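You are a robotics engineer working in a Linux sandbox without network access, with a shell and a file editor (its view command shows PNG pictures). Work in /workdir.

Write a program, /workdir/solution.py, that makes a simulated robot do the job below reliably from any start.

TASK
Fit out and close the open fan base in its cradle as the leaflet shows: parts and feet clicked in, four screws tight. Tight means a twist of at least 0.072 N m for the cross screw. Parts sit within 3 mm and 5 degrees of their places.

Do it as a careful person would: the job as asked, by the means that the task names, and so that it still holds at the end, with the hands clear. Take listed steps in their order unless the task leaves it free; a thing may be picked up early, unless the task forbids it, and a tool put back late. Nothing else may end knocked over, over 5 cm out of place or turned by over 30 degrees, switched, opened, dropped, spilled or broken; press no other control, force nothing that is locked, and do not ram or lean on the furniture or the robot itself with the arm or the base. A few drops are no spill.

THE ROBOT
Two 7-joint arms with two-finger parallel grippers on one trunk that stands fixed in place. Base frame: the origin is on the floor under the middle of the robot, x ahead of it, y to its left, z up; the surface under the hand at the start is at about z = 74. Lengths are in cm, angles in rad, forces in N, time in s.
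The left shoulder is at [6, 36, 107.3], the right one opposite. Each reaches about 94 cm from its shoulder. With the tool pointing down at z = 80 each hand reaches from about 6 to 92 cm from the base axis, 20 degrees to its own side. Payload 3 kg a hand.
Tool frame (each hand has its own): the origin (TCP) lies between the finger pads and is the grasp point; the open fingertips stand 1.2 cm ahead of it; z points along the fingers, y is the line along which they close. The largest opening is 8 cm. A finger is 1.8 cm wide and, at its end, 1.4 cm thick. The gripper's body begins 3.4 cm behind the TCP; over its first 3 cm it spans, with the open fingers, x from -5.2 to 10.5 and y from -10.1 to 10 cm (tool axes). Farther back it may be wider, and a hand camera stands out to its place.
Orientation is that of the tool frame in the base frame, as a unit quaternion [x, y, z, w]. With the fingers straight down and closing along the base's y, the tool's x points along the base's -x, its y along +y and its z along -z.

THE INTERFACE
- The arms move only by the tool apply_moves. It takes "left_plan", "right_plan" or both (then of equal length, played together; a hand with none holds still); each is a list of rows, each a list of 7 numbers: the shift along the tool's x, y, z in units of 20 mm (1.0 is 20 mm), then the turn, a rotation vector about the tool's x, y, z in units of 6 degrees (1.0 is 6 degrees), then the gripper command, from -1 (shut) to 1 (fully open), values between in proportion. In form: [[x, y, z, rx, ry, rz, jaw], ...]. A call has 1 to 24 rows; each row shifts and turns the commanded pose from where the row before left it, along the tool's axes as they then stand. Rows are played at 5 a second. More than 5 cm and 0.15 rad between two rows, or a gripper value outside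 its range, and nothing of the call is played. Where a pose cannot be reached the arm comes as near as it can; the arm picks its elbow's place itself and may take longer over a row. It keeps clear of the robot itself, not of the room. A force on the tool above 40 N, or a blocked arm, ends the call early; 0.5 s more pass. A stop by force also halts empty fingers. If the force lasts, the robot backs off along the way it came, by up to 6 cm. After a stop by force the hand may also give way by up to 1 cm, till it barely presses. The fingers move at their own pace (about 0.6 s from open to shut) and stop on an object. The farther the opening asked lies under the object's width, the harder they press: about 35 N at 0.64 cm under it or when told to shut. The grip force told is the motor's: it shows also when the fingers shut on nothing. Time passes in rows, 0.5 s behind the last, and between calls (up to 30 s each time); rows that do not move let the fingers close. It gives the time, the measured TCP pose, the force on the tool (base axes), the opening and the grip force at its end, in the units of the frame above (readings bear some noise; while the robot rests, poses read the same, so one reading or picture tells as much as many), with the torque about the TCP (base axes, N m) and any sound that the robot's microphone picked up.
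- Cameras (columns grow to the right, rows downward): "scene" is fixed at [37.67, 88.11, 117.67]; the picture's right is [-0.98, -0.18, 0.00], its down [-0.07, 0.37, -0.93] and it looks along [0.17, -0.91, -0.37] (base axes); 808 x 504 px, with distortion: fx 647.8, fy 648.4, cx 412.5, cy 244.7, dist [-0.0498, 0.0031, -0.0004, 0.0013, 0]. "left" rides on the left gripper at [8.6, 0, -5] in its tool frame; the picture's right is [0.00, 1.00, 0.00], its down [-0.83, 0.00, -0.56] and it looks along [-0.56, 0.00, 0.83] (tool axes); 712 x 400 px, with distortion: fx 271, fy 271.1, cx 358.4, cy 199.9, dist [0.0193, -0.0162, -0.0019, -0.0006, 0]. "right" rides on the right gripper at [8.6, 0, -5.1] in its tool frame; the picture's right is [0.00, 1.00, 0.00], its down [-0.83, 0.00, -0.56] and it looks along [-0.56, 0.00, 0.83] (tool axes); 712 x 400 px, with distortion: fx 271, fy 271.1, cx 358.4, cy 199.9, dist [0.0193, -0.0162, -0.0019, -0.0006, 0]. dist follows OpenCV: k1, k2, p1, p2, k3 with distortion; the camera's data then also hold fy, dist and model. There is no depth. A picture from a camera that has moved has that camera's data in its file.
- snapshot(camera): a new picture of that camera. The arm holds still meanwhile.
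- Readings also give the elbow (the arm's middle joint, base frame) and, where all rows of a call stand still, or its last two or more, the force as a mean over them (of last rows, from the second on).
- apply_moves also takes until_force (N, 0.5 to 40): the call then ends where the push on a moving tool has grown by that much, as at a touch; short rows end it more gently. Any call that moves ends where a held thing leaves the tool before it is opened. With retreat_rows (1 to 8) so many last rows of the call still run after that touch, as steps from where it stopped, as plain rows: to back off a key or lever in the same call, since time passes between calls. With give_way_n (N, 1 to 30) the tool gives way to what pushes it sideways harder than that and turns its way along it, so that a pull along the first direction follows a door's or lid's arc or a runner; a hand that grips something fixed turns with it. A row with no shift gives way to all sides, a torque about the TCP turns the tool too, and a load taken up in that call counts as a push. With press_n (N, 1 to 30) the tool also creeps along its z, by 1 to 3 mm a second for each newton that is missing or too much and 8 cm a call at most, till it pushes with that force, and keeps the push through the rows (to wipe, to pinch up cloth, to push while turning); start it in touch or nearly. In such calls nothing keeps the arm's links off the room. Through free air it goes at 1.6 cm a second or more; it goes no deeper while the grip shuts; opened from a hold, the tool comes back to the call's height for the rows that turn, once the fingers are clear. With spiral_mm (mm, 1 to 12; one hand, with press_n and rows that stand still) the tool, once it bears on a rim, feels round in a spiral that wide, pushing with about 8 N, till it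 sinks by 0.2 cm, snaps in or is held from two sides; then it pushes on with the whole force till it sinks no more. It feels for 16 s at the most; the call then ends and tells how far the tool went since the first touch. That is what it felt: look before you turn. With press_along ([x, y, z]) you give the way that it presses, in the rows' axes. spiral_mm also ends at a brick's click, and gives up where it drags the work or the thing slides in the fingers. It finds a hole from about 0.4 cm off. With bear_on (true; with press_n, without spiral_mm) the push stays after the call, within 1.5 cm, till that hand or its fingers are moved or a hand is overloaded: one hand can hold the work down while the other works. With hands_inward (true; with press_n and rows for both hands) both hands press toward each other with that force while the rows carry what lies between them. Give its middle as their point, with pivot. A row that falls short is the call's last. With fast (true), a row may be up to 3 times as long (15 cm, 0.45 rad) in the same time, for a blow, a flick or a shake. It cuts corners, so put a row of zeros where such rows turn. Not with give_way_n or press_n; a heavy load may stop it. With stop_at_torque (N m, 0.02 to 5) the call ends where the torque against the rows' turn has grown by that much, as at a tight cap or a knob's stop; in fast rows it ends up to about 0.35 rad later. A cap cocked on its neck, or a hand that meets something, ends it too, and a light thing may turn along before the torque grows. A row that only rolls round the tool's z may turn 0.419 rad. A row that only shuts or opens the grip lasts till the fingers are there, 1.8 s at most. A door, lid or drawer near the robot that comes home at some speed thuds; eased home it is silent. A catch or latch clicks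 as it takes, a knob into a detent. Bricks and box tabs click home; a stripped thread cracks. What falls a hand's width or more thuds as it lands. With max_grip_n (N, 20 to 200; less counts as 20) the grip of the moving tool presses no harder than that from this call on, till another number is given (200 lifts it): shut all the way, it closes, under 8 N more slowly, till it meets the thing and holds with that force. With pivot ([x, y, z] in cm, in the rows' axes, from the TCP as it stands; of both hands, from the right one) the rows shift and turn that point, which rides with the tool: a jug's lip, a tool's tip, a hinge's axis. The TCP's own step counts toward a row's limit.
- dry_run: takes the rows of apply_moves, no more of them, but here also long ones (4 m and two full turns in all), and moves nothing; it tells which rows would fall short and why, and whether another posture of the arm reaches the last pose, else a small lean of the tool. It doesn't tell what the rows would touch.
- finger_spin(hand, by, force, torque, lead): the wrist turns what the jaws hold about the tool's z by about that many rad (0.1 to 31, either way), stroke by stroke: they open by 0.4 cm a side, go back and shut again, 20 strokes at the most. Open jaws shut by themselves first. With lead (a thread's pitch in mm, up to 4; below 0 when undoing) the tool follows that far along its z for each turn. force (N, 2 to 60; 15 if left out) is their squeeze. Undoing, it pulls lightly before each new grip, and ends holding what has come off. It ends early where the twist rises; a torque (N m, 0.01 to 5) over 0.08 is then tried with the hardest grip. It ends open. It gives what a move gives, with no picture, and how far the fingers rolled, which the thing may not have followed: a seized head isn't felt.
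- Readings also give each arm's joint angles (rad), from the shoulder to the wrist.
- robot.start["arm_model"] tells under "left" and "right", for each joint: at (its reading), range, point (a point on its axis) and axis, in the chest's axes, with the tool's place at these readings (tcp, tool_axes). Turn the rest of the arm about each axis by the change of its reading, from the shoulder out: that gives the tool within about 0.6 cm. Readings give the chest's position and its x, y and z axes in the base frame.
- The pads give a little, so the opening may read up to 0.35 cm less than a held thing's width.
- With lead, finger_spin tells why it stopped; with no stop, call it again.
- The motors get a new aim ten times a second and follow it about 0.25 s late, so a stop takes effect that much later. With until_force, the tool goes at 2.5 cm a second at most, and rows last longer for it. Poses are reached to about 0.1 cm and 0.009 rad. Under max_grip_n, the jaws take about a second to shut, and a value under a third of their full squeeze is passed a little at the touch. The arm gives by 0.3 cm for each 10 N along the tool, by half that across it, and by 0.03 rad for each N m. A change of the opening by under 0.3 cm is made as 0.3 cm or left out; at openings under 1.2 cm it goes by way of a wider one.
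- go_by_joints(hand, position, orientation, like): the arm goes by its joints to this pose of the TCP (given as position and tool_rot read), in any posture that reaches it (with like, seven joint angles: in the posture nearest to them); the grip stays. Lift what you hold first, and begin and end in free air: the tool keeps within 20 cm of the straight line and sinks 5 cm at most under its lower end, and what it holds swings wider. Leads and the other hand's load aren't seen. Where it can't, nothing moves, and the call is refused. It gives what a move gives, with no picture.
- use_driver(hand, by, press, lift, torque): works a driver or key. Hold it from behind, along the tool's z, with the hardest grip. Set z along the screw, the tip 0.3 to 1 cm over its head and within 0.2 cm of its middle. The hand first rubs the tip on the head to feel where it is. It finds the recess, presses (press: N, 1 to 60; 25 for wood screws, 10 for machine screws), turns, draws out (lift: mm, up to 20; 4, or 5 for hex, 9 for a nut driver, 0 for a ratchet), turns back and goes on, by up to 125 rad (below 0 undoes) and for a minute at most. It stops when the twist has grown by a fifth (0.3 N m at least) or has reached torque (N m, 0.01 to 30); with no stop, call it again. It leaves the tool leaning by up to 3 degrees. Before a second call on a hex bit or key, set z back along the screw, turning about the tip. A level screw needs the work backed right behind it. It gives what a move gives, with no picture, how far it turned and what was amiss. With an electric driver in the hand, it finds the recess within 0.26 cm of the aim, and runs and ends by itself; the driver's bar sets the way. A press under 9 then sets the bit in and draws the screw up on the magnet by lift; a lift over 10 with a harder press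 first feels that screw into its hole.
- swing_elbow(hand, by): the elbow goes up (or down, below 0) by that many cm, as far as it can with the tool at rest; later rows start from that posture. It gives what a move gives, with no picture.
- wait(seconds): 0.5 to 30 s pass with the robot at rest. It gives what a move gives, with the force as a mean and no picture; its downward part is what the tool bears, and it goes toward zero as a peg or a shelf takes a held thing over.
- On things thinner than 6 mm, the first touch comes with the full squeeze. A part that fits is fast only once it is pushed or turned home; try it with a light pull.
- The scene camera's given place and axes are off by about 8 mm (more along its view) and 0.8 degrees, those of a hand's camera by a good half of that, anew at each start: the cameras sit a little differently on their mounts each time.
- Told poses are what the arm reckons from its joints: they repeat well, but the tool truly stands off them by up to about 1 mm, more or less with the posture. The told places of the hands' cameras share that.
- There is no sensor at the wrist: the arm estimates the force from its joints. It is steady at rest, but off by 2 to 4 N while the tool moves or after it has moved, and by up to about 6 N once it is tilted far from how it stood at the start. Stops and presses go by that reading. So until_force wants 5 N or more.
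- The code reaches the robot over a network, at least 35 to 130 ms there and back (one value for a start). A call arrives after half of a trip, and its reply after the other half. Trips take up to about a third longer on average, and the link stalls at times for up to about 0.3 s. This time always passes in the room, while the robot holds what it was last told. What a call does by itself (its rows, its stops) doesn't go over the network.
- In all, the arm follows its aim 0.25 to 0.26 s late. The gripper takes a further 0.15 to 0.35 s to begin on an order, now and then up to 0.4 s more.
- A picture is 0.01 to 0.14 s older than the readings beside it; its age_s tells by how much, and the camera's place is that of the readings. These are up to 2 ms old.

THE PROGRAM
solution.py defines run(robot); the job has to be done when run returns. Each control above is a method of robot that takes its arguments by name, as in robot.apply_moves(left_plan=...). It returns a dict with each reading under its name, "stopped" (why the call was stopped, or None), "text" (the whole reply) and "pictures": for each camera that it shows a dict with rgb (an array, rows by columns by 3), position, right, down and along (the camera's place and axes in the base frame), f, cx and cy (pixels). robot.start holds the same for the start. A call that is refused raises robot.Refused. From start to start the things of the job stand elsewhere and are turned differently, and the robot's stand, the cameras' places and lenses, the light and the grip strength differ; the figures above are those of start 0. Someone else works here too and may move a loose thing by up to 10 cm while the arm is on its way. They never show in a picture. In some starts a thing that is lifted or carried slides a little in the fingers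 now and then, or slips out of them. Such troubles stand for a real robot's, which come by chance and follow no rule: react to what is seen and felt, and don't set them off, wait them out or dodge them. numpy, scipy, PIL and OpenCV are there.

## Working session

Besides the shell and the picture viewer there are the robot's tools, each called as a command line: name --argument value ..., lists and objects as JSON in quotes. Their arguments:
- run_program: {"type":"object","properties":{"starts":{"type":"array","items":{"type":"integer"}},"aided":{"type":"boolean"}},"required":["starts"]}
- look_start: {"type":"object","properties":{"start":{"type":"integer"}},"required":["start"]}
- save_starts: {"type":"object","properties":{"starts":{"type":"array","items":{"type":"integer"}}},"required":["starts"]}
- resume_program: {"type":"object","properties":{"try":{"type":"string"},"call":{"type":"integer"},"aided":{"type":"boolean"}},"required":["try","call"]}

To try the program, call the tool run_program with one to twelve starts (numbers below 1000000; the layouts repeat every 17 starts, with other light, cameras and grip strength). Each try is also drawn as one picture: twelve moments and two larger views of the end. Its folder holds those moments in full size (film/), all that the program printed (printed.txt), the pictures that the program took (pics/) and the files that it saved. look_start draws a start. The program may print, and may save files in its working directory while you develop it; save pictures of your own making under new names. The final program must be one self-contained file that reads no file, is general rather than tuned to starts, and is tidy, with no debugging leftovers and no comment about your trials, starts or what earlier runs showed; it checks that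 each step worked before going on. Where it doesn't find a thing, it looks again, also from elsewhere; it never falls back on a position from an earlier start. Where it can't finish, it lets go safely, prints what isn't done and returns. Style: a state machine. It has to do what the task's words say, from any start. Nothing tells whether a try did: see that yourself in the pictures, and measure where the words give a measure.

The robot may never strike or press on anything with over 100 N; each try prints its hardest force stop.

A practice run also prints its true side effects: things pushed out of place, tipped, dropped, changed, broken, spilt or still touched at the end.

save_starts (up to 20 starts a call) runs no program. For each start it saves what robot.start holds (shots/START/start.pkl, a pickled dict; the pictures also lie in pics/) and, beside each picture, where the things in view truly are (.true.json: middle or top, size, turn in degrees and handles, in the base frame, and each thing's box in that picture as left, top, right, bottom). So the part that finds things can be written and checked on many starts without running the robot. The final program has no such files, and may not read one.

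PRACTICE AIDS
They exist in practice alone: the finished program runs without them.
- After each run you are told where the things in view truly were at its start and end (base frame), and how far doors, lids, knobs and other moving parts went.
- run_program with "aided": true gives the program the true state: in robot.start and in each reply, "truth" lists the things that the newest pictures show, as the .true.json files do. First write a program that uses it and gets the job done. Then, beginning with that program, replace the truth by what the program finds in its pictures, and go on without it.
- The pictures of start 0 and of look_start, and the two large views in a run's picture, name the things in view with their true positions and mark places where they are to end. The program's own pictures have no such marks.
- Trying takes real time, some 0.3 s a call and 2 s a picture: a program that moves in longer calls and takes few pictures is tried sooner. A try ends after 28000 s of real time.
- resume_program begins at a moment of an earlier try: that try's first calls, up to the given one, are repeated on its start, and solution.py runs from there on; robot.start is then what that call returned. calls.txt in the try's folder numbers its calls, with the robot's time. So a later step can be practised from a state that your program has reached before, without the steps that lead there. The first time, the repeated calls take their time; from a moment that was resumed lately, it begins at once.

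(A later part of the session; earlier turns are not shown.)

run_program --starts '[0,2,5,7,8,9,10,12,13,14,15,16]' --aided true

```text
start 0: the program ran to its end; ended at 111 s after 93 calls; force stops 0; side effects: none; picture: runs/021_start0/film.png
truly, at the start (base frame, cm): hanger plate middle [77.2, 11.0, 74.6], turned -88.0 degrees; run capacitor middle [66.2, 35.2, 74.9], turned 99.0 degrees; speed switch middle [40.8, 10.6, 75.0], turned -137.0 degrees; terminal block middle [46.1, 19.6, 74.9], turned 15.0 degrees; cross screw middle [45.8, -16.2, 74.8], turned -137.0 degrees; cross screw middle [78.0, 11.7, 76.1], turned -107.0 degrees; cross screw middle [44.9, -8.1, 74.8], turned 162.0 degrees; cross screw middle [45.2, 8.5, 74.8], turned -24.0 degrees; rubber foot middle [76.3, 8.2, 75.1], turned 172.0 degrees; rubber foot middle [77.6, -5.3, 75.0], turned 141.0 degrees; rubber foot middle [73.2, -1.6, 75.0], turned 88.0 degrees; red screwdriver middle [57.7, -23.3, 75.5], turned -18.0 degrees; open fan base middle [59.0, 11.0, 77.5], turned -90.0 degrees; sleeve bush middle [58.5, -31.5, 74.7], turned -90.0 degrees; felt ring middle [52.5, -31.5, 74.7], turned -90.0 degrees; shaft spacer middle [64.5, -31.5, 74.6], turned -90.0 degrees
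truly, at the end (base frame, cm): hanger plate middle [77.2, 11.0, 74.6], turned -88.0 degrees; run capacitor middle [66.2, 35.2, 74.9], turned 99.0 degrees; speed switch middle [40.8, 10.6, 75.0], turned -137.0 degrees; terminal block middle [46.1, 19.6, 74.9], turned 15.0 degrees; cross screw middle [45.8, -16.2, 74.8], turned -137.0 degrees; cross screw middle [78.0, 11.7, 76.1], turned -107.0 degrees; cross screw middle [44.9, -8.1, 74.8], turned 162.0 degrees; cross screw middle [45.2, 8.5, 74.8], turned -24.0 degrees; rubber foot middle [76.3, 8.2, 75.1], turned 172.0 degrees; rubber foot middle [77.6, -5.3, 75.0], turned 141.0 degrees; rubber foot middle [73.2, -1.6, 75.0], turned 88.0 degrees; red screwdriver middle [57.7, -23.3, 75.5], turned -18.0 degrees; open fan base middle [59.0, 11.0, 77.5], turned -90.0 degrees; felt ring middle [52.5, -31.5, 74.7], turned -90.0 degrees; solder tube middle [61.0, 52.4, 87.2], turned -90.0 degrees; sleeve bush middle [58.5, -31.5, 74.7], turned -90.0 degrees

start 2: the program ran to its end; ended at 114 s after 86 calls; force stops 0; side effects: none; picture: runs/021_start2/film.png
truly, at the start (base frame, cm): hanger plate middle [81.3, -12.5, 74.6], turned -92.0 degrees; run capacitor middle [64.3, 16.6, 74.9], turned -148.0 degrees; speed switch middle [73.8, 12.9, 75.0], turned 49.0 degrees; terminal block middle [60.6, 10.4, 74.9], turned 172.0 degrees; cross screw middle [76.4, -32.9, 74.8], turned -115.0 degrees; cross screw middle [72.3, 2.4, 76.0], turned -77.0 degrees; cross screw middle [50.5, -33.6, 74.8], turned -147.0 degrees; cross screw middle [83.0, -17.4, 74.9], turned 166.0 degrees; rubber foot middle [51.1, -28.9, 75.0], turned -49.0 degrees; rubber foot middle [51.6, -4.5, 75.0],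 turned -175.0 degrees; rubber foot middle [83.7, -28.3, 75.0], turned -76.0 degrees; open fan base middle [64.0, -9.0, 77.5], turned -90.0 degrees; felt ring middle [57.5, -51.5, 74.7], turned -90.0 degrees; solder tube middle [66.0, 32.4, 87.2], turned -90.0 degrees; sleeve bush middle [63.5, -51.5, 74.7], turned -90.0 degrees; studded end shield middle [60.0, -62.0, 78.1], turned -84.0 degrees
truly, at the end (base frame, cm): hanger plate middle [81.3, -12.5, 74.6], turned -92.0 degrees; run capacitor middle [64.3, 16.6, 74.9], turned -148.0 degrees; speed switch middle [73.8, 12.9, 75.0], turned 49.0 degrees; terminal block middle [60.6, 10.4, 74.9], turned 172.0 degrees; cross screw middle [76.4, -32.9, 74.8], turned -115.0 degrees; cross screw middle [72.3, 2.4, 76.0], turned -77.0 degrees; cross screw middle [50.5, -33.6, 74.8], turned -147.0 degrees; cross screw middle [83.0, -17.4, 74.9], turned 166.0 degrees; rubber foot middle [51.1, -28.9, 75.0], turned -49.0 degrees; rubber foot middle [51.6, -4.5, 75.0], turned -175.0 degrees; rubber foot middle [83.7, -28.3, 75.0], turned -76.0 degrees; felt ring middle [57.5, -51.5, 74.7], turned -90.0 degrees; red screwdriver middle [73.7, -41.5, 75.5], turned 5.0 degrees; checked towel middle [46.1, 59.5, 83.6], its own corners [[32.0, 41.7, 83.6], [60.0, 41.8, 83.6], [59.3, 77.2, 83.6], [32.4, 77.4, 83.6]], 99% lying open; black bush cover middle [76.0, -51.5, 75.0], turned 90.0 degrees; oil bottle middle [66.0, 52.8, 89.0], turned -90.0 degrees
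speed switch [73.8 12.9 75. ] [-105.    0.    0.] [ 37.28  27.5  111.5 ]
cross screw [72.3  2.4 76. ] [-150.    0.    0.] [ 35.3   21.8  109.69]

start 5: the program ran to its end; ended at 112 s after 92 calls; force stops 0; side effects: none; picture: runs/021_start5/film.png
truly, at the start (base frame, cm): hanger plate middle [76.8, -8.3, 74.6], turned -92.0 degrees; run capacitor middle [62.1, 16.6, 74.9], turned 33.0 degrees; speed switch middle [78.0, 16.7, 75.0], turned -148.0 degrees; terminal block middle [58.8, 9.2, 74.9], turned 33.0 degrees; cross screw middle [44.7, -25.1, 74.8], turned -79.0 degrees; cross screw middle [79.7, -8.5, 74.9], turned -109.0 degrees; cross screw middle [48.2, -14.7, 74.8], turned -127.0 degrees; cross screw middle [70.4, -24.0, 74.8], turned -48.0 degrees; rubber foot middle [44.5, -6.6, 75.0], turned 71.0 degrees; rubber foot middle [47.7, -28.9, 75.0], turned -126.0 degrees; rubber foot middle [76.8, -16.6, 75.1], turned 58.0 degrees; solder tube middle [61.0, 32.4, 87.2], turned -90.0 degrees; open fan base middle [59.0, -9.0, 77.5], turned -90.0 degrees; fuse tube middle [61.0, 39.2, 86.2], turned -90.0 degrees; felt ring middle [52.5, -51.5, 74.7], turned -90.0 degrees; red screwdriver middle [66.7, -42.4, 75.5], turned -23.0 degrees
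truly, at the end (base frame, cm): hanger plate middle [76.8, -8.3, 74.6], turned -92.0 degrees; run capacitor middle [62.1, 16.6, 74.9], turned 33.0 degrees; speed switch middle [78.0, 16.7, 75.0], turned -148.0 degrees; terminal block middle [58.8, 9.2, 74.9], turned 33.0 degrees; cross screw middle [44.7, -25.1, 74.8], turned -79.0 degrees; cross screw middle [79.7, -8.5, 74.9], turned -109.0 degrees; cross screw middle [48.2, -14.7, 74.8], turned -127.0 degrees; cross screw middle [70.4, -24.0, 74.8], turned -48.0 degrees; rubber foot middle [44.5, -6.6, 75.0], turned 71.0 degrees; rubber foot middle [47.7, -28.9, 75.0], turned -126.0 degrees; rubber foot middle [76.8, -16.6, 75.1], turned 58.0 degrees; open fan base middle [59.0, -9.0, 77.5], turned -90.0 degrees; checked towel middle [41.1, 59.5, 83.6], its own corners [[27.1, 41.6, 83.6], [55.0, 41.8, 83.6], [54.4, 77.2, 83.6], [27.4, 77.3, 83.6]], 99% lying open; red screwdriver middle [66.7, -42.4, 75.5], turned -23.0 degrees; felt ring middle [52.5, -51.5, 74.7], turned -90.0 degrees; sleeve bush middle [58.5, -51.5, 74.7], turned -90.0 degrees

start 7: the program ran to its end; ended at 116 s after 92 calls; force stops 0; side effects: none; picture: runs/021_start7/film.png
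truly, at the start (base frame, cm): hanger plate middle [77.2, 1.0, 74.6], turned -88.0 degrees; run capacitor middle [75.5, 26.7, 74.9], turned 119.0 degrees; speed switch middle [43.4, 2.4, 75.0], turned -6.0 degrees; terminal block middle [63.8, 24.7, 74.9], turned 146.0 degrees; cross screw middle [43.0, 10.3, 74.8], turned -16.0 degrees; cross screw middle [71.5, 1.4, 74.9], turned -121.0 degrees; cross screw middle [65.8, -14.6, 74.8], turned -70.0 degrees; cross screw middle [73.8, 4.6, 74.9], turned -105.0 degrees; rubber foot middle [43.4, -11.2, 75.0], turned -78.0 degrees; rubber foot middle [77.3, -19.5, 75.0], turned -82.0 degrees; rubber foot middle [72.7, -6.9, 75.1], turned -107.0 degrees; solder tube middle [61.0, 42.4, 87.2], turned -90.0 degrees; felt ring middle [52.5, -41.5, 74.7], turned -90.0 degrees; sleeve bush middle [58.5, -41.5, 74.7], turned -90.0 degrees; shaft spacer middle [64.5, -41.5, 74.6], turned -90.0 degrees; red screwdriver middle [71.7, -29.1, 75.5], turned 1.0 degrees
truly, at the end (base frame, cm): hanger plate middle [77.2, 1.0, 74.6], turned -88.0 degrees; run capacitor middle [75.5, 26.7, 74.9], turned 119.0 degrees; speed switch middle [43.4, 2.4, 75.0], turned -6.0 degrees; terminal block middle [63.8, 24.7, 74.9], turned 146.0 degrees; cross screw middle [43.0, 10.3, 74.8], turned -16.0 degrees; cross screw middle [71.5, 1.4, 74.9], turned -121.0 degrees; cross screw middle [71.8, -13.4, 74.3], turned -77.0 degrees; cross screw middle [73.8, 4.6, 74.9], turned -105.0 degrees; rubber foot middle [43.4, -11.2, 75.0], turned -78.0 degrees; rubber foot middle [77.3, -19.5, 75.0], turned -82.0 degrees; rubber foot middle [72.7, -6.9, 75.1], turned -107.0 degrees; open fan base middle [59.0, 1.0, 77.5], turned -90.0 degrees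; felt ring middle [52.5, -41.5, 74.7], turned -90.0 degrees; checked towel middle [41.1, 69.5, 83.6], its own corners [[27.0, 51.7, 83.6], [55.0, 51.8, 83.6], [54.3, 87.2, 83.6], [27.4, 87.4, 83.6]], 99% lying open; fuse tube middle [61.0, 49.2, 86.2], turned -90.0 degrees; solder tube middle [61.0, 42.4, 87.2], turned -90.0 degrees
cross screw [73.8  4.6 74.9] [-165.    0.    0.] [ 36.    23.81 111.51]

start 8: the program ran to its end; ended at 114 s after 92 calls; force stops 0; side effects: none; picture: runs/021_start8/film.png
truly, at the start (base frame, cm): hanger plate middle [81.6, -3.9, 74.6], turned -88.0 degrees; run capacitor middle [45.5, 19.8, 74.9], turned 77.0 degrees; speed switch middle [42.8, 5.2, 75.0], turned 90.0 degrees; terminal block middle [81.1, 22.2, 74.9], turned 2.0 degrees; cross screw middle [53.2, -9.5, 74.8], turned -134.0 degrees; cross screw middle [84.3, -4.0, 74.9], turned 137.0 degrees; cross screw middle [52.1, -22.8, 74.8], turned -166.0 degrees; cross screw middle [84.1, -18.9, 74.8], turned 144.0 degrees; rubber foot middle [49.7, -1.2, 75.0], turned 170.0 degrees; rubber foot middle [48.9, -9.1, 75.0], turned 144.0 degrees; rubber foot middle [74.5, -18.5, 75.0], turned 135.0 degrees; open fan base middle [64.0, -4.0, 77.5], turned -90.0 degrees; solder tube middle [66.0, 37.4, 87.2], turned -90.0 degrees; fuse tube middle [66.0, 44.2, 86.2], turned -90.0 degrees; felt ring middle [57.5, -46.5, 74.7], turned -90.0 degrees; red screwdriver middle [70.1, -33.0, 75.5], turned 31.0 degrees
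truly, at the end (base frame, cm): hanger plate middle [81.6, -3.9, 74.6], turned -88.0 degrees; run capacitor middle [45.5, 19.8, 74.9], turned 77.0 degrees; speed switch middle [42.8, 5.2, 75.0], turned 90.0 degrees; terminal block middle [81.1, 22.2, 74.9], turned 2.0 degrees; cross screw middle [53.2, -9.5, 74.8], turned -134.0 degrees; cross screw middle [84.3, -4.0, 74.9], turned 137.0 degrees; cross screw middle [52.1, -22.8, 74.8], turned -166.0 degrees; cross screw middle [84.1, -18.9, 74.8], turned 144.0 degrees; rubber foot middle [49.7, -1.2, 75.0], turned 170.0 degrees; rubber foot middle [48.9, -9.1, 75.0], turned 144.0 degrees; rubber foot middle [74.5, -18.5, 75.0], turned 135.0 degrees; open fan base middle [64.0, -4.0, 77.5], turned -90.0 degrees; red screwdriver middle [70.1, -33.0, 75.5], turned 31.0 degrees; round capacitor middle [66.0, 51.0, 86.9], turned -90.0 degrees; oil bottle middle [66.0, 57.8, 89.0], turned -90.0 degrees; fuse tube middle [66.0, 44.2, 86.2], turned -90.0 degrees
cross screw [84.3 -4.  74.9] [195. -15.   0.] [ 38.19 -32.6  111.81]

start 9: the program ran to its end; ended at 115 s after 92 calls; force stops 0; side effects: none; picture: runs/021_start9/film.png
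truly, at the start (base frame, cm): hanger plate middle [81.5, -4.7, 74.6], turned -87.0 degrees; run capacitor middle [45.4, -10.5, 74.9], turned -88.0 degrees; speed switch middle [47.3, 19.4, 75.0], turned 18.0 degrees; terminal block middle [65.6, 15.0, 74.9], turned -118.0 degrees; cross screw middle [80.1, -14.9, 74.9], turned -49.0 degrees; cross screw middle [53.6, 5.0, 74.8], turned -170.0 degrees; cross screw middle [75.4, -8.5, 74.8], turned 88.0 degrees; cross screw middle [82.2, 5.5, 74.9], turned -13.0 degrees; rubber foot middle [66.8, -18.9, 75.0], turned 3.0 degrees; rubber foot middle [53.9, -22.9, 75.0], turned 73.0 degrees; rubber foot middle [78.5, -8.6, 75.1], turned 76.0 degrees; solder tube middle [66.0, 37.4, 87.2], turned -90.0 degrees; red screwdriver middle [67.8, -37.1, 75.5], turned 0.0 degrees; felt ring middle [57.5, -46.5, 74.7], turned -90.0 degrees; sleeve bush middle [63.5, -46.5, 74.7], turned -90.0 degrees; fuse tube middle [66.0, 44.2, 86.2], turned -90.0 degrees
truly, at the end (base frame, cm): hanger plate middle [81.5, -4.7, 74.6], turned -87.0 degrees; run capacitor middle [45.4, -10.5, 74.9], turned -88.0 degrees; speed switch middle [47.3, 19.4, 75.0], turned 18.0 degrees; terminal block middle [65.6, 15.0, 74.9], turned -118.0 degrees; cross screw middle [80.1, -14.9, 74.9], turned -49.0 degrees; cross screw middle [53.6, 5.0, 74.8], turned -170.0 degrees; cross screw middle [74.2, -11.7, 74.3], turned 122.0 degrees; cross screw middle [82.2, 5.5, 74.9], turned -13.0 degrees; rubber foot middle [66.8, -18.9, 75.0], turned 3.0 degrees; rubber foot middle [53.9, -22.9, 75.0], turned 73.0 degrees; rubber foot middle [78.5, -8.6, 75.1], turned 76.0 degrees; open fan base middle [64.0, -4.0, 77.5], turned -90.0 degrees; checked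 towel middle [46.1, 64.5, 83.6], its own corners [[32.0, 46.7, 83.6], [60.0, 46.8, 83.6], [59.3, 82.2, 83.6], [32.4, 82.4, 83.6]], 99% lying open; round capacitor middle [66.0, 51.0, 86.9], turned -90.0 degrees; oil bottle middle [66.0, 57.8, 89.0], turned -90.0 degrees; fuse tube middle [66.0, 44.2, 86.2], turned -90.0 degrees

start 10: the program ran to its end; ended at 113 s after 93 calls; force stops 0; side effects: none; picture: runs/021_start10/film.png
truly, at the start (base frame, cm): hanger plate middle [77.2, 1.0, 74.6], turned -88.0 degrees; run capacitor middle [64.2, 23.0, 74.9], turned -106.0 degrees; speed switch middle [77.8, 18.9, 75.0], turned -48.0 degrees; terminal block middle [82.1, 27.4, 74.9], turned -168.0 degrees; cross screw middle [47.5, 2.1, 74.8], turned 180.0 degrees; cross screw middle [69.2, -15.9, 74.8], turned -40.0 degrees; cross screw middle [68.8, -21.1, 74.8], turned 133.0 degrees; cross screw middle [69.7, 11.4, 74.8], turned 108.0 degrees; rubber foot middle [75.2, -8.9, 75.1], turned 73.0 degrees; rubber foot middle [49.1, -10.0, 75.0], turned -145.0 degrees; rubber foot middle [46.8, -17.9, 75.0], turned -27.0 degrees; red screwdriver middle [64.7, -27.0, 75.5], turned -1.0 degrees; felt ring middle [52.5, -41.5, 74.7], turned -90.0 degrees; open fan base middle [59.0, 1.0, 77.5], turned -90.0 degrees; sleeve bush middle [58.5, -41.5, 74.7], turned -90.0 degrees; solder tube middle [61.0, 42.4, 87.2], turned -90.0 degrees
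truly, at the end (base frame, cm): hanger plate middle [77.2, 1.0, 74.6], turned -88.0 degrees; run capacitor middle [64.2, 23.0, 74.9], turned -106.0 degrees; speed switch middle [77.8, 18.9, 75.0], turned -48.0 degrees; terminal block middle [82.1, 27.4, 74.9], turned -168.0 degrees; cross screw middle [47.5, 2.1, 74.8], turned 180.0 degrees; cross screw middle [69.7, 11.4, 74.8], turned 108.0 degrees; rubber foot middle [49.1, -10.0, 75.0], turned -145.0 degrees; rubber foot middle [46.8, -17.9, 75.0], turned -27.0 degrees; open fan base middle [59.0, 1.0, 77.5], turned -90.0 degrees; solder tube middle [61.0, 42.4, 87.2], turned -90.0 degrees

start 12: the program ran to its end; ended at 113 s after 92 calls; force stops 0; side effects: none; picture: runs/021_start12/film.png
truly, at the start (base frame, cm): hanger plate middle [77.2, -4.0, 74.6], turned -88.0 degrees; run capacitor middle [51.4, 13.6, 74.9], turned 24.0 degrees; speed switch middle [46.2, 2.5, 75.0], turned -126.0 degrees; terminal block middle [79.9, 14.8, 74.9], turned -163.0 degrees; cross screw middle [68.4, -12.5, 74.8], turned 21.0 degrees; cross screw middle [69.7, 5.0, 74.8], turned -135.0 degrees; cross screw middle [43.3, -2.2, 74.8], turned -157.0 degrees; cross screw middle [43.4, -17.1, 74.8], turned 133.0 degrees; rubber foot middle [77.8, -4.6, 76.3], turned -148.0 degrees; rubber foot middle [70.8, -9.1, 75.0], turned 176.0 degrees; rubber foot middle [76.6, -24.0, 75.0], turned -130.0 degrees; solder tube middle [61.0, 37.4, 87.2], turned -90.0 degrees; fuse tube middle [61.0, 44.2, 86.2], turned -90.0 degrees; round capacitor middle [61.0, 51.0, 86.9], turned -90.0 degrees; red screwdriver middle [60.0, -37.9, 75.5], turned -13.0 degrees; felt ring middle [52.5, -46.5, 74.7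], turned -90.0 degrees
truly, at the end (base frame, cm): hanger plate middle [77.2, -4.0, 74.6], turned -88.0 degrees; run capacitor middle [51.4, 13.6, 74.9], turned 24.0 degrees; speed switch middle [46.2, 2.5, 75.0], turned -126.0 degrees; terminal block middle [79.9, 14.8, 74.9], turned -163.0 degrees; cross screw middle [68.4, -12.5, 74.8], turned 21.0 degrees; cross screw middle [43.3, -2.2, 74.8], turned -157.0 degrees; cross screw middle [43.4, -17.1, 74.8], turned 133.0 degrees; rubber foot middle [77.8, -4.6, 76.3], turned -148.0 degrees; rubber foot middle [70.8, -9.1, 75.0], turned 176.0 degrees; rubber foot middle [76.6, -24.0, 75.0], turned -130.0 degrees; open fan base middle [59.0, -4.0, 77.5], turned -90.0 degrees; checked towel middle [41.1, 64.5, 83.6], its own corners [[27.1, 46.6, 83.6], [55.0, 46.8, 83.6], [54.4, 82.2, 83.6], [27.4, 82.3, 83.6]], 99% lying open; round capacitor middle [61.0, 51.0, 86.9], turned -90.0 degrees; oil bottle middle [61.0, 57.8, 89.0], turned -90.0 degrees; fuse tube middle [61.0, 44.2, 86.2], turned -90.0 degrees; red screwdriver middle [60.0, -37.9, 75.5], turned -13.0 degrees

start 13: the program ran to its end; ended at 116 s after 92 calls; force stops 0; side effects: none; picture: runs/021_start13/film.png
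truly, at the start (base frame, cm): hanger plate middle [76.5, -0.6, 74.6], turned -87.0 degrees; run capacitor middle [78.5, 15.7, 74.9], turned -125.0 degrees; speed switch middle [52.4, 28.3, 75.0], turned 121.0 degrees; terminal block middle [43.8, -0.1, 74.9], turned 52.0 degrees; cross screw middle [46.8, -5.3, 74.8], turned -133.0 degrees; cross screw middle [78.5, -10.1, 74.9], turned 169.0 degrees; cross screw middle [81.1, -7.8, 74.9], turned 144.0 degrees; cross screw middle [48.2, -1.5, 74.8], turned -147.0 degrees; rubber foot middle [77.9, -5.0, 75.1], turned 142.0 degrees; rubber foot middle [50.3, -14.9, 75.0], turned 31.0 degrees; rubber foot middle [46.1, -16.2, 75.0], turned -151.0 degrees; solder tube middle [61.0, 42.4, 87.2], turned -90.0 degrees; fuse tube middle [61.0, 49.2, 86.2], turned -90.0 degrees; round capacitor middle [61.0, 56.0, 86.9], turned -90.0 degrees; open fan base middle [59.0, 1.0, 77.5], turned -90.0 degrees; red screwdriver middle [72.3, -24.8, 75.5], turned 27.0 degrees
truly, at the end (base frame, cm): hanger plate middle [76.5, -0.6, 74.6], turned -87.0 degrees; run capacitor middle [78.5, 15.7, 74.9], turned -125.0 degrees; speed switch middle [52.4, 28.3, 75.0], turned 121.0 degrees; terminal block middle [43.8, -0.1, 74.9], turned 52.0 degrees; cross screw middle [46.8, -5.3, 74.8], turned -133.0 degrees; cross screw middle [78.5, -10.1, 74.9], turned 169.0 degrees; cross screw middle [81.1, -7.8, 74.9], turned 144.0 degrees; cross screw middle [48.2, -1.5, 74.8], turned -147.0 degrees; rubber foot middle [77.9, -5.0, 75.1], turned 142.0 degrees; rubber foot middle [50.3, -14.9, 75.0], turned 31.0 degrees; rubber foot middle [46.1, -16.2, 75.0], turned -151.0 degrees; open fan base middle [59.0, 1.0, 77.5], turned -90.0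 degrees; checked towel middle [41.1, 69.5, 83.6], its own corners [[27.0, 51.7, 83.6], [55.0, 51.8, 83.6], [54.3, 87.2, 83.6], [27.4, 87.4, 83.6]], 99% lying open; fuse tube middle [61.0, 49.2, 86.2], turned -90.0 degrees; solder tube middle [61.0, 42.4, 87.2], turned -90.0 degrees; round capacitor middle [61.0, 56.0, 86.9], turned -90.0 degrees

start 14: the program ran to its end; ended at 118 s after 93 calls; force stops 0; side effects: none; picture: runs/021_start14/film.png
truly, at the start (base frame, cm): hanger plate middle [77.2, 1.0, 74.6], turned -88.0 degrees; run capacitor middle [43.2, 4.0, 74.9], turned -126.0 degrees; speed switch middle [71.0, 22.3, 75.0], turned 174.0 degrees; terminal block middle [63.5, 28.0, 74.9], turned -179.0 degrees; cross screw middle [48.4, 9.5, 74.8], turned -80.0 degrees; cross screw middle [75.1, -21.6, 74.8], turned 124.0 degrees; cross screw middle [79.2, -5.1, 74.9], turned 79.0 degrees; cross screw middle [44.0, -14.3, 74.8], turned -24.0 degrees; rubber foot middle [73.8, -8.6, 75.1], turned 57.0 degrees; rubber foot middle [68.9, -17.0, 75.0], turned -72.0 degrees; rubber foot middle [69.7, -22.1, 75.0], turned 49.0 degrees; solder tube middle [61.0, 42.4, 87.2], turned -90.0 degrees; red screwdriver middle [62.7, -31.6, 75.5], turned -20.0 degrees; sleeve bush middle [58.5, -41.5, 74.7], turned -90.0 degrees; felt ring middle [52.5, -41.5, 74.7], turned -90.0 degrees; shaft spacer middle [64.5, -41.5, 74.6], turned -90.0 degrees
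truly, at the end (base frame, cm): hanger plate middle [77.2, 1.0, 74.6], turned -88.0 degrees; run capacitor middle [43.2, 4.0, 74.9], turned -126.0 degrees; speed switch middle [71.0, 22.3, 75.0], turned 174.0 degrees; cross screw middle [48.4, 9.5, 74.8], turned -80.0 degrees; cross screw middle [75.1, -21.6, 74.8], turned 124.0 degrees; cross screw middle [79.2, -5.1, 74.9], turned 79.0 degrees; cross screw middle [44.0, -14.3, 74.8], turned -24.0 degrees; rubber foot middle [73.8, -8.6, 75.1], turned 57.0 degrees; rubber foot middle [68.9, -17.0, 75.0], turned -72.0 degrees; rubber foot middle [69.7, -22.1, 75.0], turned 49.0 degrees; red screwdriver middle [62.7, -31.6, 75.5], turned -20.0 degrees; open fan base middle [59.0, 1.0, 77.5], turned -90.0 degrees; checked towel middle [41.1, 69.5, 83.6], its own corners [[27.0, 51.7, 83.6], [55.0, 51.8, 83.6], [54.3, 87.2, 83.6], [27.4, 87.4, 83.6]], 99% lying open; fuse tube middle [61.0, 49.2, 86.2], turned -90.0 degrees; solder tube middle [61.0, 42.4, 87.2], turned -90.0 degrees; round capacitor middle [61.0, 56.0, 86.9], turned -90.0 degrees

start 15: the program ran to its end; ended at 114 s after 92 calls; force stops 0; side effects: none; picture: runs/021_start15/film.png
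truly, at the start (base frame, cm): hanger plate middle [76.8, 4.9, 74.6], turned -92.0 degrees; run capacitor middle [42.2, 4.7, 74.9], turned 173.0 degrees; speed switch middle [51.1, 14.5, 75.0], turned -34.0 degrees; terminal block middle [62.0, 22.3, 74.9], turned 167.0 degrees; cross screw middle [44.1, -0.7, 74.8], turned -25.0 degrees; cross screw middle [76.8, -2.0, 74.9], turned -31.0 degrees; cross screw middle [74.6, -6.8, 74.8], turned -17.0 degrees; cross screw middle [74.9, 4.2, 74.9], turned -115.0 degrees; rubber foot middle [79.0, -19.4, 75.0], turned 171.0 degrees; rubber foot middle [68.9, -17.4, 74.9], turned 117.0 degrees; rubber foot middle [44.3, -19.8, 75.0], turned -96.0 degrees; solder tube middle [61.0, 37.4, 87.2], turned -90.0 degrees; fuse tube middle [61.0, 44.2, 86.2], turned -90.0 degrees; round capacitor middle [61.0, 51.0, 86.9], turned -90.0 degrees; red screwdriver middle [63.3, -35.1, 75.5], turned -13.0 degrees; felt ring middle [52.5, -46.5, 74.7], turned -90.0 degrees
truly, at the end (base frame, cm): hanger plate middle [76.8, 4.9, 74.6], turned -92.0 degrees; run capacitor middle [42.2, 4.7, 74.9], turned 173.0 degrees; speed switch middle [51.1, 14.5, 75.0], turned -34.0 degrees; terminal block middle [62.0, 22.3, 74.9], turned 167.0 degrees; cross screw middle [44.1, -0.7, 74.8], turned -25.0 degrees; cross screw middle [76.8, -2.0, 74.9], turned -31.0 degrees; cross screw middle [74.6, -6.8, 74.8], turned -17.0 degrees; cross screw middle [74.9, 4.2, 74.9], turned -115.0 degrees; rubber foot middle [79.0, -19.4, 75.0], turned 171.0 degrees; rubber foot middle [68.9, -17.4, 74.9], turned 117.0 degrees; rubber foot middle [44.3, -19.8, 75.0], turned -96.0 degrees; open fan base middle [59.0, -4.0, 77.5], turned -90.0 degrees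; round capacitor middle [61.0, 51.0, 86.9], turned -90.0 degrees; oil bottle middle [61.0, 57.8, 89.0], turned -90.0 degrees; fuse tube middle [61.0, 44.2, 86.2], turned -90.0 degrees; solder tube middle [61.0, 37.4, 87.2], turned -90.0 degrees

start 16: the program ran to its end; ended at 117 s after 93 calls; force stops 0; side effects: none; picture: runs/021_start16/film.png
truly, at the start (base frame, cm): hanger plate middle [76.7, 3.3, 74.6], turned -91.0 degrees; run capacitor middle [51.9, 24.8, 74.9], turned 10.0 degrees; speed switch middle [67.5, 22.6, 75.0], turned 48.0 degrees; terminal block middle [43.5, 15.7, 74.9], turned 96.0 degrees; cross screw middle [71.8, 6.0, 74.9], turned -174.0 degrees; cross screw middle [48.2, -6.8, 74.8], turned 4.0 degrees; cross screw middle [64.3, -14.4, 74.8], turned -86.0 degrees; cross screw middle [53.1, -13.4, 74.8], turned 157.0 degrees; rubber foot middle [44.8, -22.3, 75.0], turned 135.0 degrees; rubber foot middle [74.5, -0.2, 75.1], turned -134.0 degrees; rubber foot middle [47.9, 6.7, 75.0], turned -154.0 degrees; open fan base middle [59.0, 1.0, 77.5], turned -90.0 degrees; solder tube middle [61.0, 42.4, 87.2], turned -90.0 degrees; red screwdriver middle [65.1, -31.1, 75.5], turned -22.0 degrees; felt ring middle [52.5, -41.5, 74.7], turned -90.0 degrees; sleeve bush middle [58.5, -41.5, 74.7], turned -90.0 degrees
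truly, at the end (base frame, cm): hanger plate middle [76.7, 3.3, 74.6], turned -91.0 degrees; run capacitor middle [51.9, 24.8, 74.9], turned 10.0 degrees; speed switch middle [67.5, 22.6, 75.0], turned 48.0 degrees; terminal block middle [43.5, 15.7, 74.9], turned 96.0 degrees; cross screw middle [71.8, 6.0, 74.9], turned -174.0 degrees; cross screw middle [48.2, -6.8, 74.8], turned 4.0 degrees; cross screw middle [53.1, -13.4, 74.8], turned 157.0 degrees; rubber foot middle [44.8, -22.3, 75.0], turned 135.0 degrees; rubber foot middle [74.5, -0.2, 75.1], turned -134.0 degrees; rubber foot middle [47.9, 6.7, 75.0], turned -154.0 degrees; felt ring middle [52.5, -41.5, 74.7], turned -90.0 degrees; sleeve bush middle [58.5, -41.5, 74.7], turned -90.0 degrees; red screwdriver middle [65.1, -31.1, 75.5], turned -22.0 degrees; shaft spacer middle [64.5, -41.5, 74.6], turned -90.0 degrees; studded end shield middle [55.0, -52.0, 78.1], turned -84.0 degrees; black bush cover middle [71.0, -41.5, 75.0], turned 90.0 degrees
```

```bash
cd /workdir && ls && ls dev dev/src && cat dev/src/00_head.py dev/src/10_shapes.py dev/src/20_see.py
```

```text
dev
pics
runs
shots
solution.py
start0
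dev:
ba1.pkl
ba1.py
cr0.pkl
e1.py
e10.py
e2.py
e3.py
e4.py
e5.py
e6.py
e7.py
e8.py
e9.py
geo.py
lay.py
mont.py
off.py
rec.py
src
t1.py
t2.py
t3.py
v.py
xlib.py

dev/src:
00_head.py
10_shapes.py
20_see.py
30_arm.py
40_plan.py
"""Fits out and closes the fan base: three parts, the plate, four screws, three feet.

Lengths are in cm and angles in degrees. The file has five layers: the shapes of the things,
seeing, moving, planning, and the state machine that does the job.
"""
import itertools

import cv2
import numpy as np
from scipy.optimize import least_squares
from scipy.spatial.transform import Rotation

# ---------------------------------------------------------------------------------- geometry

UP = np.array([0.0, 0.0, 1.0])


def unit(v):
    return v / np.maximum(np.linalg.norm(v, axis=-1, keepdims=True), 1e-9)


def dot(a, b):
    return np.sum(a * b, axis=-1)


def wrap(angle, period=360.0):
    return (angle + period / 2) % period - period / 2


def heading(v):
    return np.degrees(np.arctan2(v[..., 1], v[..., 0]))


def apart(a, b):
    """The level distance between two points."""
    return np.linalg.norm((np.asarray(a) - b)[..., :2], axis=-1)


def at_height(point, z):
    return np.array([point[0], point[1], z])


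def rot(axes, *angles):
    return Rotation.from_euler(axes, angles, degrees=True).as_matrix().reshape(3, 3)


def ring(radius, z, count=32):
    a = np.arange(count) * 2 * np.pi / count
    return np.c_[radius * np.cos(a), radius * np.sin(a), np.full(count, z)]


def lattice(*axes):
    """All combinations of the given values, one a row."""
    return np.stack(np.meshgrid(*axes, indexing='ij'), -1).reshape(-1, len(axes)).astype(float)


def span(low, high, step):
    return np.linspace(low, high, int(np.ceil(abs(high - low) / step - 1e-6)) + 1)


class Pose:
    """A rigid placement. Calling it carries points from its own frame to the outer one."""

    def __init__(self, p=(0, 0, 0), R=None):
        self.p = np.array(p, float)
        self.R = np.eye(3) if R is None else R

    @classmethod
    def level(cls, x, y, yaw, z=0.0):
        return cls((x, y, z), rot('Z', yaw))

    def __call__(self, points):
        return np.asarray(points, float) @ self.R.T + self.p

    def __matmul__(self, other):
        return Pose(self(other.p), self.R @ other.R)

    def inv(self):
        return Pose(-self.p @ self.R, self.R.T)

    def moved(self, shift=(0, 0, 0), turn=(0, 0, 0)):
        """Shifted, and turned about its own origin by a rotation vector (outer axes, rad)."""
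        return Pose(self.p + shift, cv2.Rodrigues(np.array(turn, float))[0] @ self.R)

    @property
    def yaw(self):
        return heading(self.R[:, 0])

    @property
    def tilt(self):
        return np.degrees(np.arccos(np.clip(self.R[2, 2], -1, 1)))


class Trouble(Exception):
    """A step did not work; it may be tried again."""


# ---------------------------------------------------------------------------------- shapes
# The cradle, the base and the plate share one kind of frame: x ahead, y along the base toward
# its flat end, z as in the room.

TABLE = 74.0
BOARD_TOP, HOLDER_TOP, PLATE_TOP, RIM_TOP = 75.2, 75.8, 79.7, 79.9


def slab(x0, x1, y0, y1, z):
    return np.array([[x0, y0, z], [x1, y0, z], [x1, y1, z], [x0, y1, z]], float)


def mirrored(half, z):
    half = np.c_[half, np.full(len(half), z)]
    return np.vstack([half, half[::-1] * [-1, 1, 1]])


def along_edge(polygon, step, outward=0.0):
    """Evenly spaced points along a level convex polygon, moved outward by some distance."""
    closed = np.vstack([polygon, polygon[:1]])
    lengths = np.r_[0, np.cumsum(np.linalg.norm(np.diff(closed, axis=0), axis=1))]
    marks = np.arange(step / 2, lengths[-1], step)
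    points = np.column_stack([np.interp(marks, lengths, c) for c in closed.T])
    normals = unit(np.cross(np.diff(closed, axis=0), UP))[np.searchsorted(lengths, marks) - 1]
    return points + outward * normals * np.sign(dot(normals, points - polygon.mean(0)))[:, None]


RIM = mirrored([(3.1, 11.63), (3.7, 11.45), (4.15, 10.95), (5.95, 7.4), (6.35, 6.1), (6.45, 4.8), (6.4, 0.5),
                (6.05, -5.2), (5.7, -7), (5.15, -8.65), (4.3, -9.8), (3.2, -10.85), (1.6, -11.55), (0.5, -11.65)], RIM_TOP)
BOARD = slab(-8.7, 8.7, -14, 14, BOARD_TOP)
HOLDER = slab(-7.5, 8.5, -24.7, -17.4, HOLDER_TOP)
FIXTURES = [RIM, BOARD, HOLDER,
            slab(-1.9, 1.9, -13.8, 13.8, 78.5), slab(-8.5, 8.5, 2.3, 5.6, 78.5), slab(-8.5, 8.5, -6.2, -2.9, 78.5),
            slab(-9, 15, -46, -40.7, 76.2), slab(-12, 16, -75, -46, 83),     # the motor kit
            slab(-45, 50, 34, 60, 84), slab(-12, 16, 39, 60, 95)]            # the side table with its bottles
LEAFLETS = [(26, -20, 20), (21, -75, -39)]                                   # lower edge, from y, to y


# ---------------------------------------------------------------------------------- seeing

def ramp(value, zero, one):
    return np.clip((value - zero) / (one - zero), 0, 1)


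def hues(image):
    """Two measures of colour that do not depend on brightness: green over red, green over blue."""
    logs = np.log(image + 4)
    return logs[..., 1] - logs[..., 0], logs[..., 1] - logs[..., 2]


def sample(image, pixels, outside=0.0):
    flat = np.asarray(pixels, np.float32).reshape(-1, 2)
    padded = np.pad(flat, ((0, -len(flat) % 256), (0, 0))).reshape(-1, 256, 2)
    values = cv2.remap(image, padded, None, cv2.INTER_LINEAR, borderValue=(outside,) * 4)
    return values.reshape(-1, *image.shape[2:])[:len(flat)].reshape(np.shape(pixels)[:-1] + image.shape[2:])


class View:
    """A picture from a hand's camera, balanced so that the green bench has its usual colour."""
    BENCH = np.array([75, 90, 70], np.float32)

    def __init__(self, picture, arm):
        self.arm, self.tool, self.width = arm, arm.tool, arm.width
        axes = np.column_stack([picture['right'], picture['down'], picture['along']])
        self.told = Pose(picture['position'], Rotation.from_matrix(axes).as_matrix())
        self.focal = np.array([picture['f'], picture.get('fy', picture['f'])])
        self.centre = np.array([picture['cx'], picture['cy']])
        self.dist = np.array(picture.get('dist', np.zeros(5)), float)
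        raw = np.asarray(picture['rgb'], np.float32)
        small = cv2.resize(raw, None, fx=0.125, fy=0.125, interpolation=cv2.INTER_AREA)
        over_red, over_blue = hues(small)
        bench = small[(over_red > 0.1) & (over_blue > 0.08)]
        if len(bench) > 300:
            arm.gain = self.BENCH / np.median(bench, axis=0)
        self.image = raw * arm.gain
        self.size = np.array(raw.shape[1::-1])
        self.cache = {}

    @property
    def camera(self):
        return self.told @ Pose().moved(self.arm.mount[:3], self.arm.mount[3:])

    def project(self, points):
        c = self.camera.inv()(points)
        depth = np.maximum(c[..., 2], 0.01)
        x, y = c[..., 0] / depth, c[..., 1] / depth
        k1, k2, p1, p2, k3 = self.dist
        r2 = np.minimum(x * x + y * y, 2.8)
        bulge = 1 + r2 * (k1 + r2 * (k2 + r2 * k3)) + np.clip(2 * p1 * y + 2 * p2 * x, -0.05, 0.05)
        return np.stack([x * bulge + p2 * r2, y * bulge + p1 * r2], -1) * self.focal + self.centre

    def scale(self, point):
        """Pixels to the cm at a point."""
        return self.focal[0] / max(self.camera.inv()(point)[2], 1)

    def cached(self, key, make):
        if key not in self.cache:
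            self.cache[key] = make()
        return self.cache[key]

    def smooth(self, sigma):
        return self.cached(sigma, lambda: cv2.GaussianBlur(self.image, (0, 0), sigma))

    def tint(self, name):
        """For each pixel, from 0 to 1, how well it has the named colour."""
        def make():
            image = self.smooth(1.2)
            (u, v), light = hues(image), image.mean(-1)
            return {'green': lambda: ramp(u, 0.05, 0.12) * ramp(v, 0.08, 0.16),
                    'brown': lambda: ramp(u, -0.1, -0.2) * ramp(v, 0.12, 0.2) * ramp(v, 0.65, 0.5),
                    'red': lambda: ramp(u, -0.35, -0.55) * ramp(v, 0.35, 0.2),
                    'yellow': lambda: ramp(v, 0.5, 0.8) * ramp(u, 0.12, 0.02) * ramp(u, -0.5, -0.35),
                    'black': lambda: ramp(u + v, 0.3, 0.18) * ramp(u, -0.25, -0.12) * ramp(light, 90, 65),
                    'pale': lambda: ramp(u, 0.11, 0.04) * ramp(u, -0.18, -0.1) * ramp(v, 0.38, 0.28) * ramp(light, 55, 80),
                    }[name]().astype(np.float32)
        return self.cached(name, make)

    def cover(self, solids, grow):
        """A mask that is 0 where convex solids stand in the picture, widened by some pixels."""
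        mask = np.ones(self.size[::-1], np.float32)
        for points in solids:
            pixels = np.clip(self.project(points), -5000, 5000)
            cv2.fillConvexPoly(mask, cv2.convexHull(np.round(pixels).astype(np.int32)), 0)
        return cv2.erode(mask, np.ones((2 * grow + 1,) * 2, np.uint8), borderValue=0)

    @property
    def clear(self):
        """A mask of the pixels that the hand's own fingers leave free."""
        def make():
            pad = lattice([-0.9, 0.9], [0, 1.5], [-0.7, 1.2])
            stem = np.vstack([lattice([-0.9, 0.9], [0.9, 1.6], [-0.6]), lattice([-1.1, 1.1], [1.7, 2.9], [-3.4])])
            return self.cover([self.tool((part + [0, self.width / 2, 0]) * [1, side, 1])
                               for part in (pad, stem) for side in (1, -1)], 4)
        return self.cached('clear', make)

    def sees(self, points):
        return sample(self.clear, self.project(points)) > 0.99


def match_colours(views, patches, poses):
    """The (x, y, yaw) at which patches (points, colour) show their colours best, and how well."""
    R = Rotation.from_euler('Z', poses[:, 2:], degrees=True).as_matrix()
    score = np.zeros(len(poses))
    for points, colour in patches:
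        placed = points @ R.transpose(0, 2, 1) + (poses * [1, 1, 0])[:, None]
        hits, seen = 0, 0.2 * len(points)
        for view in views:
            pixels = view.project(placed)
            clear = sample(view.clear, pixels)
            hits, seen = hits + dot(sample(view.tint(colour), pixels), clear), seen + clear.sum(1)
        score += hits / seen / len(patches)
    return poses[score.argmax()], score.max()


def search_colours(views, patches, centre, ranges):
    """match_colours from coarse to fine, within ranges of (x, y, yaw) round a centre."""
    for steps in ((1.5, 1.5, 10), (0.6, 0.6, 3), (0.2, 0.2, 1)):
        poses = centre + lattice(*(span(-r, r, s) for r, s in zip(ranges, steps)))
        (centre, score), ranges = match_colours(views, patches, poses), 1.2 * np.array(steps)
    return Pose.level(*centre), score


def find_cradle(views):
    patches = [(along_edge(RIM, 2.5, -0.6), 'pale'),
               (np.vstack([along_edge(BOARD, 2.5, -0.6), along_edge(HOLDER, 2.5, -0.6)]), 'brown'),
               (np.vstack([along_edge(BOARD, 2.5, 1.0), along_edge(HOLDER, 2.5, 1.0)]), 'green')]
    return search_colours(views, patches, np.array([60.0, 0, 0]), (18, 27, 30))
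```

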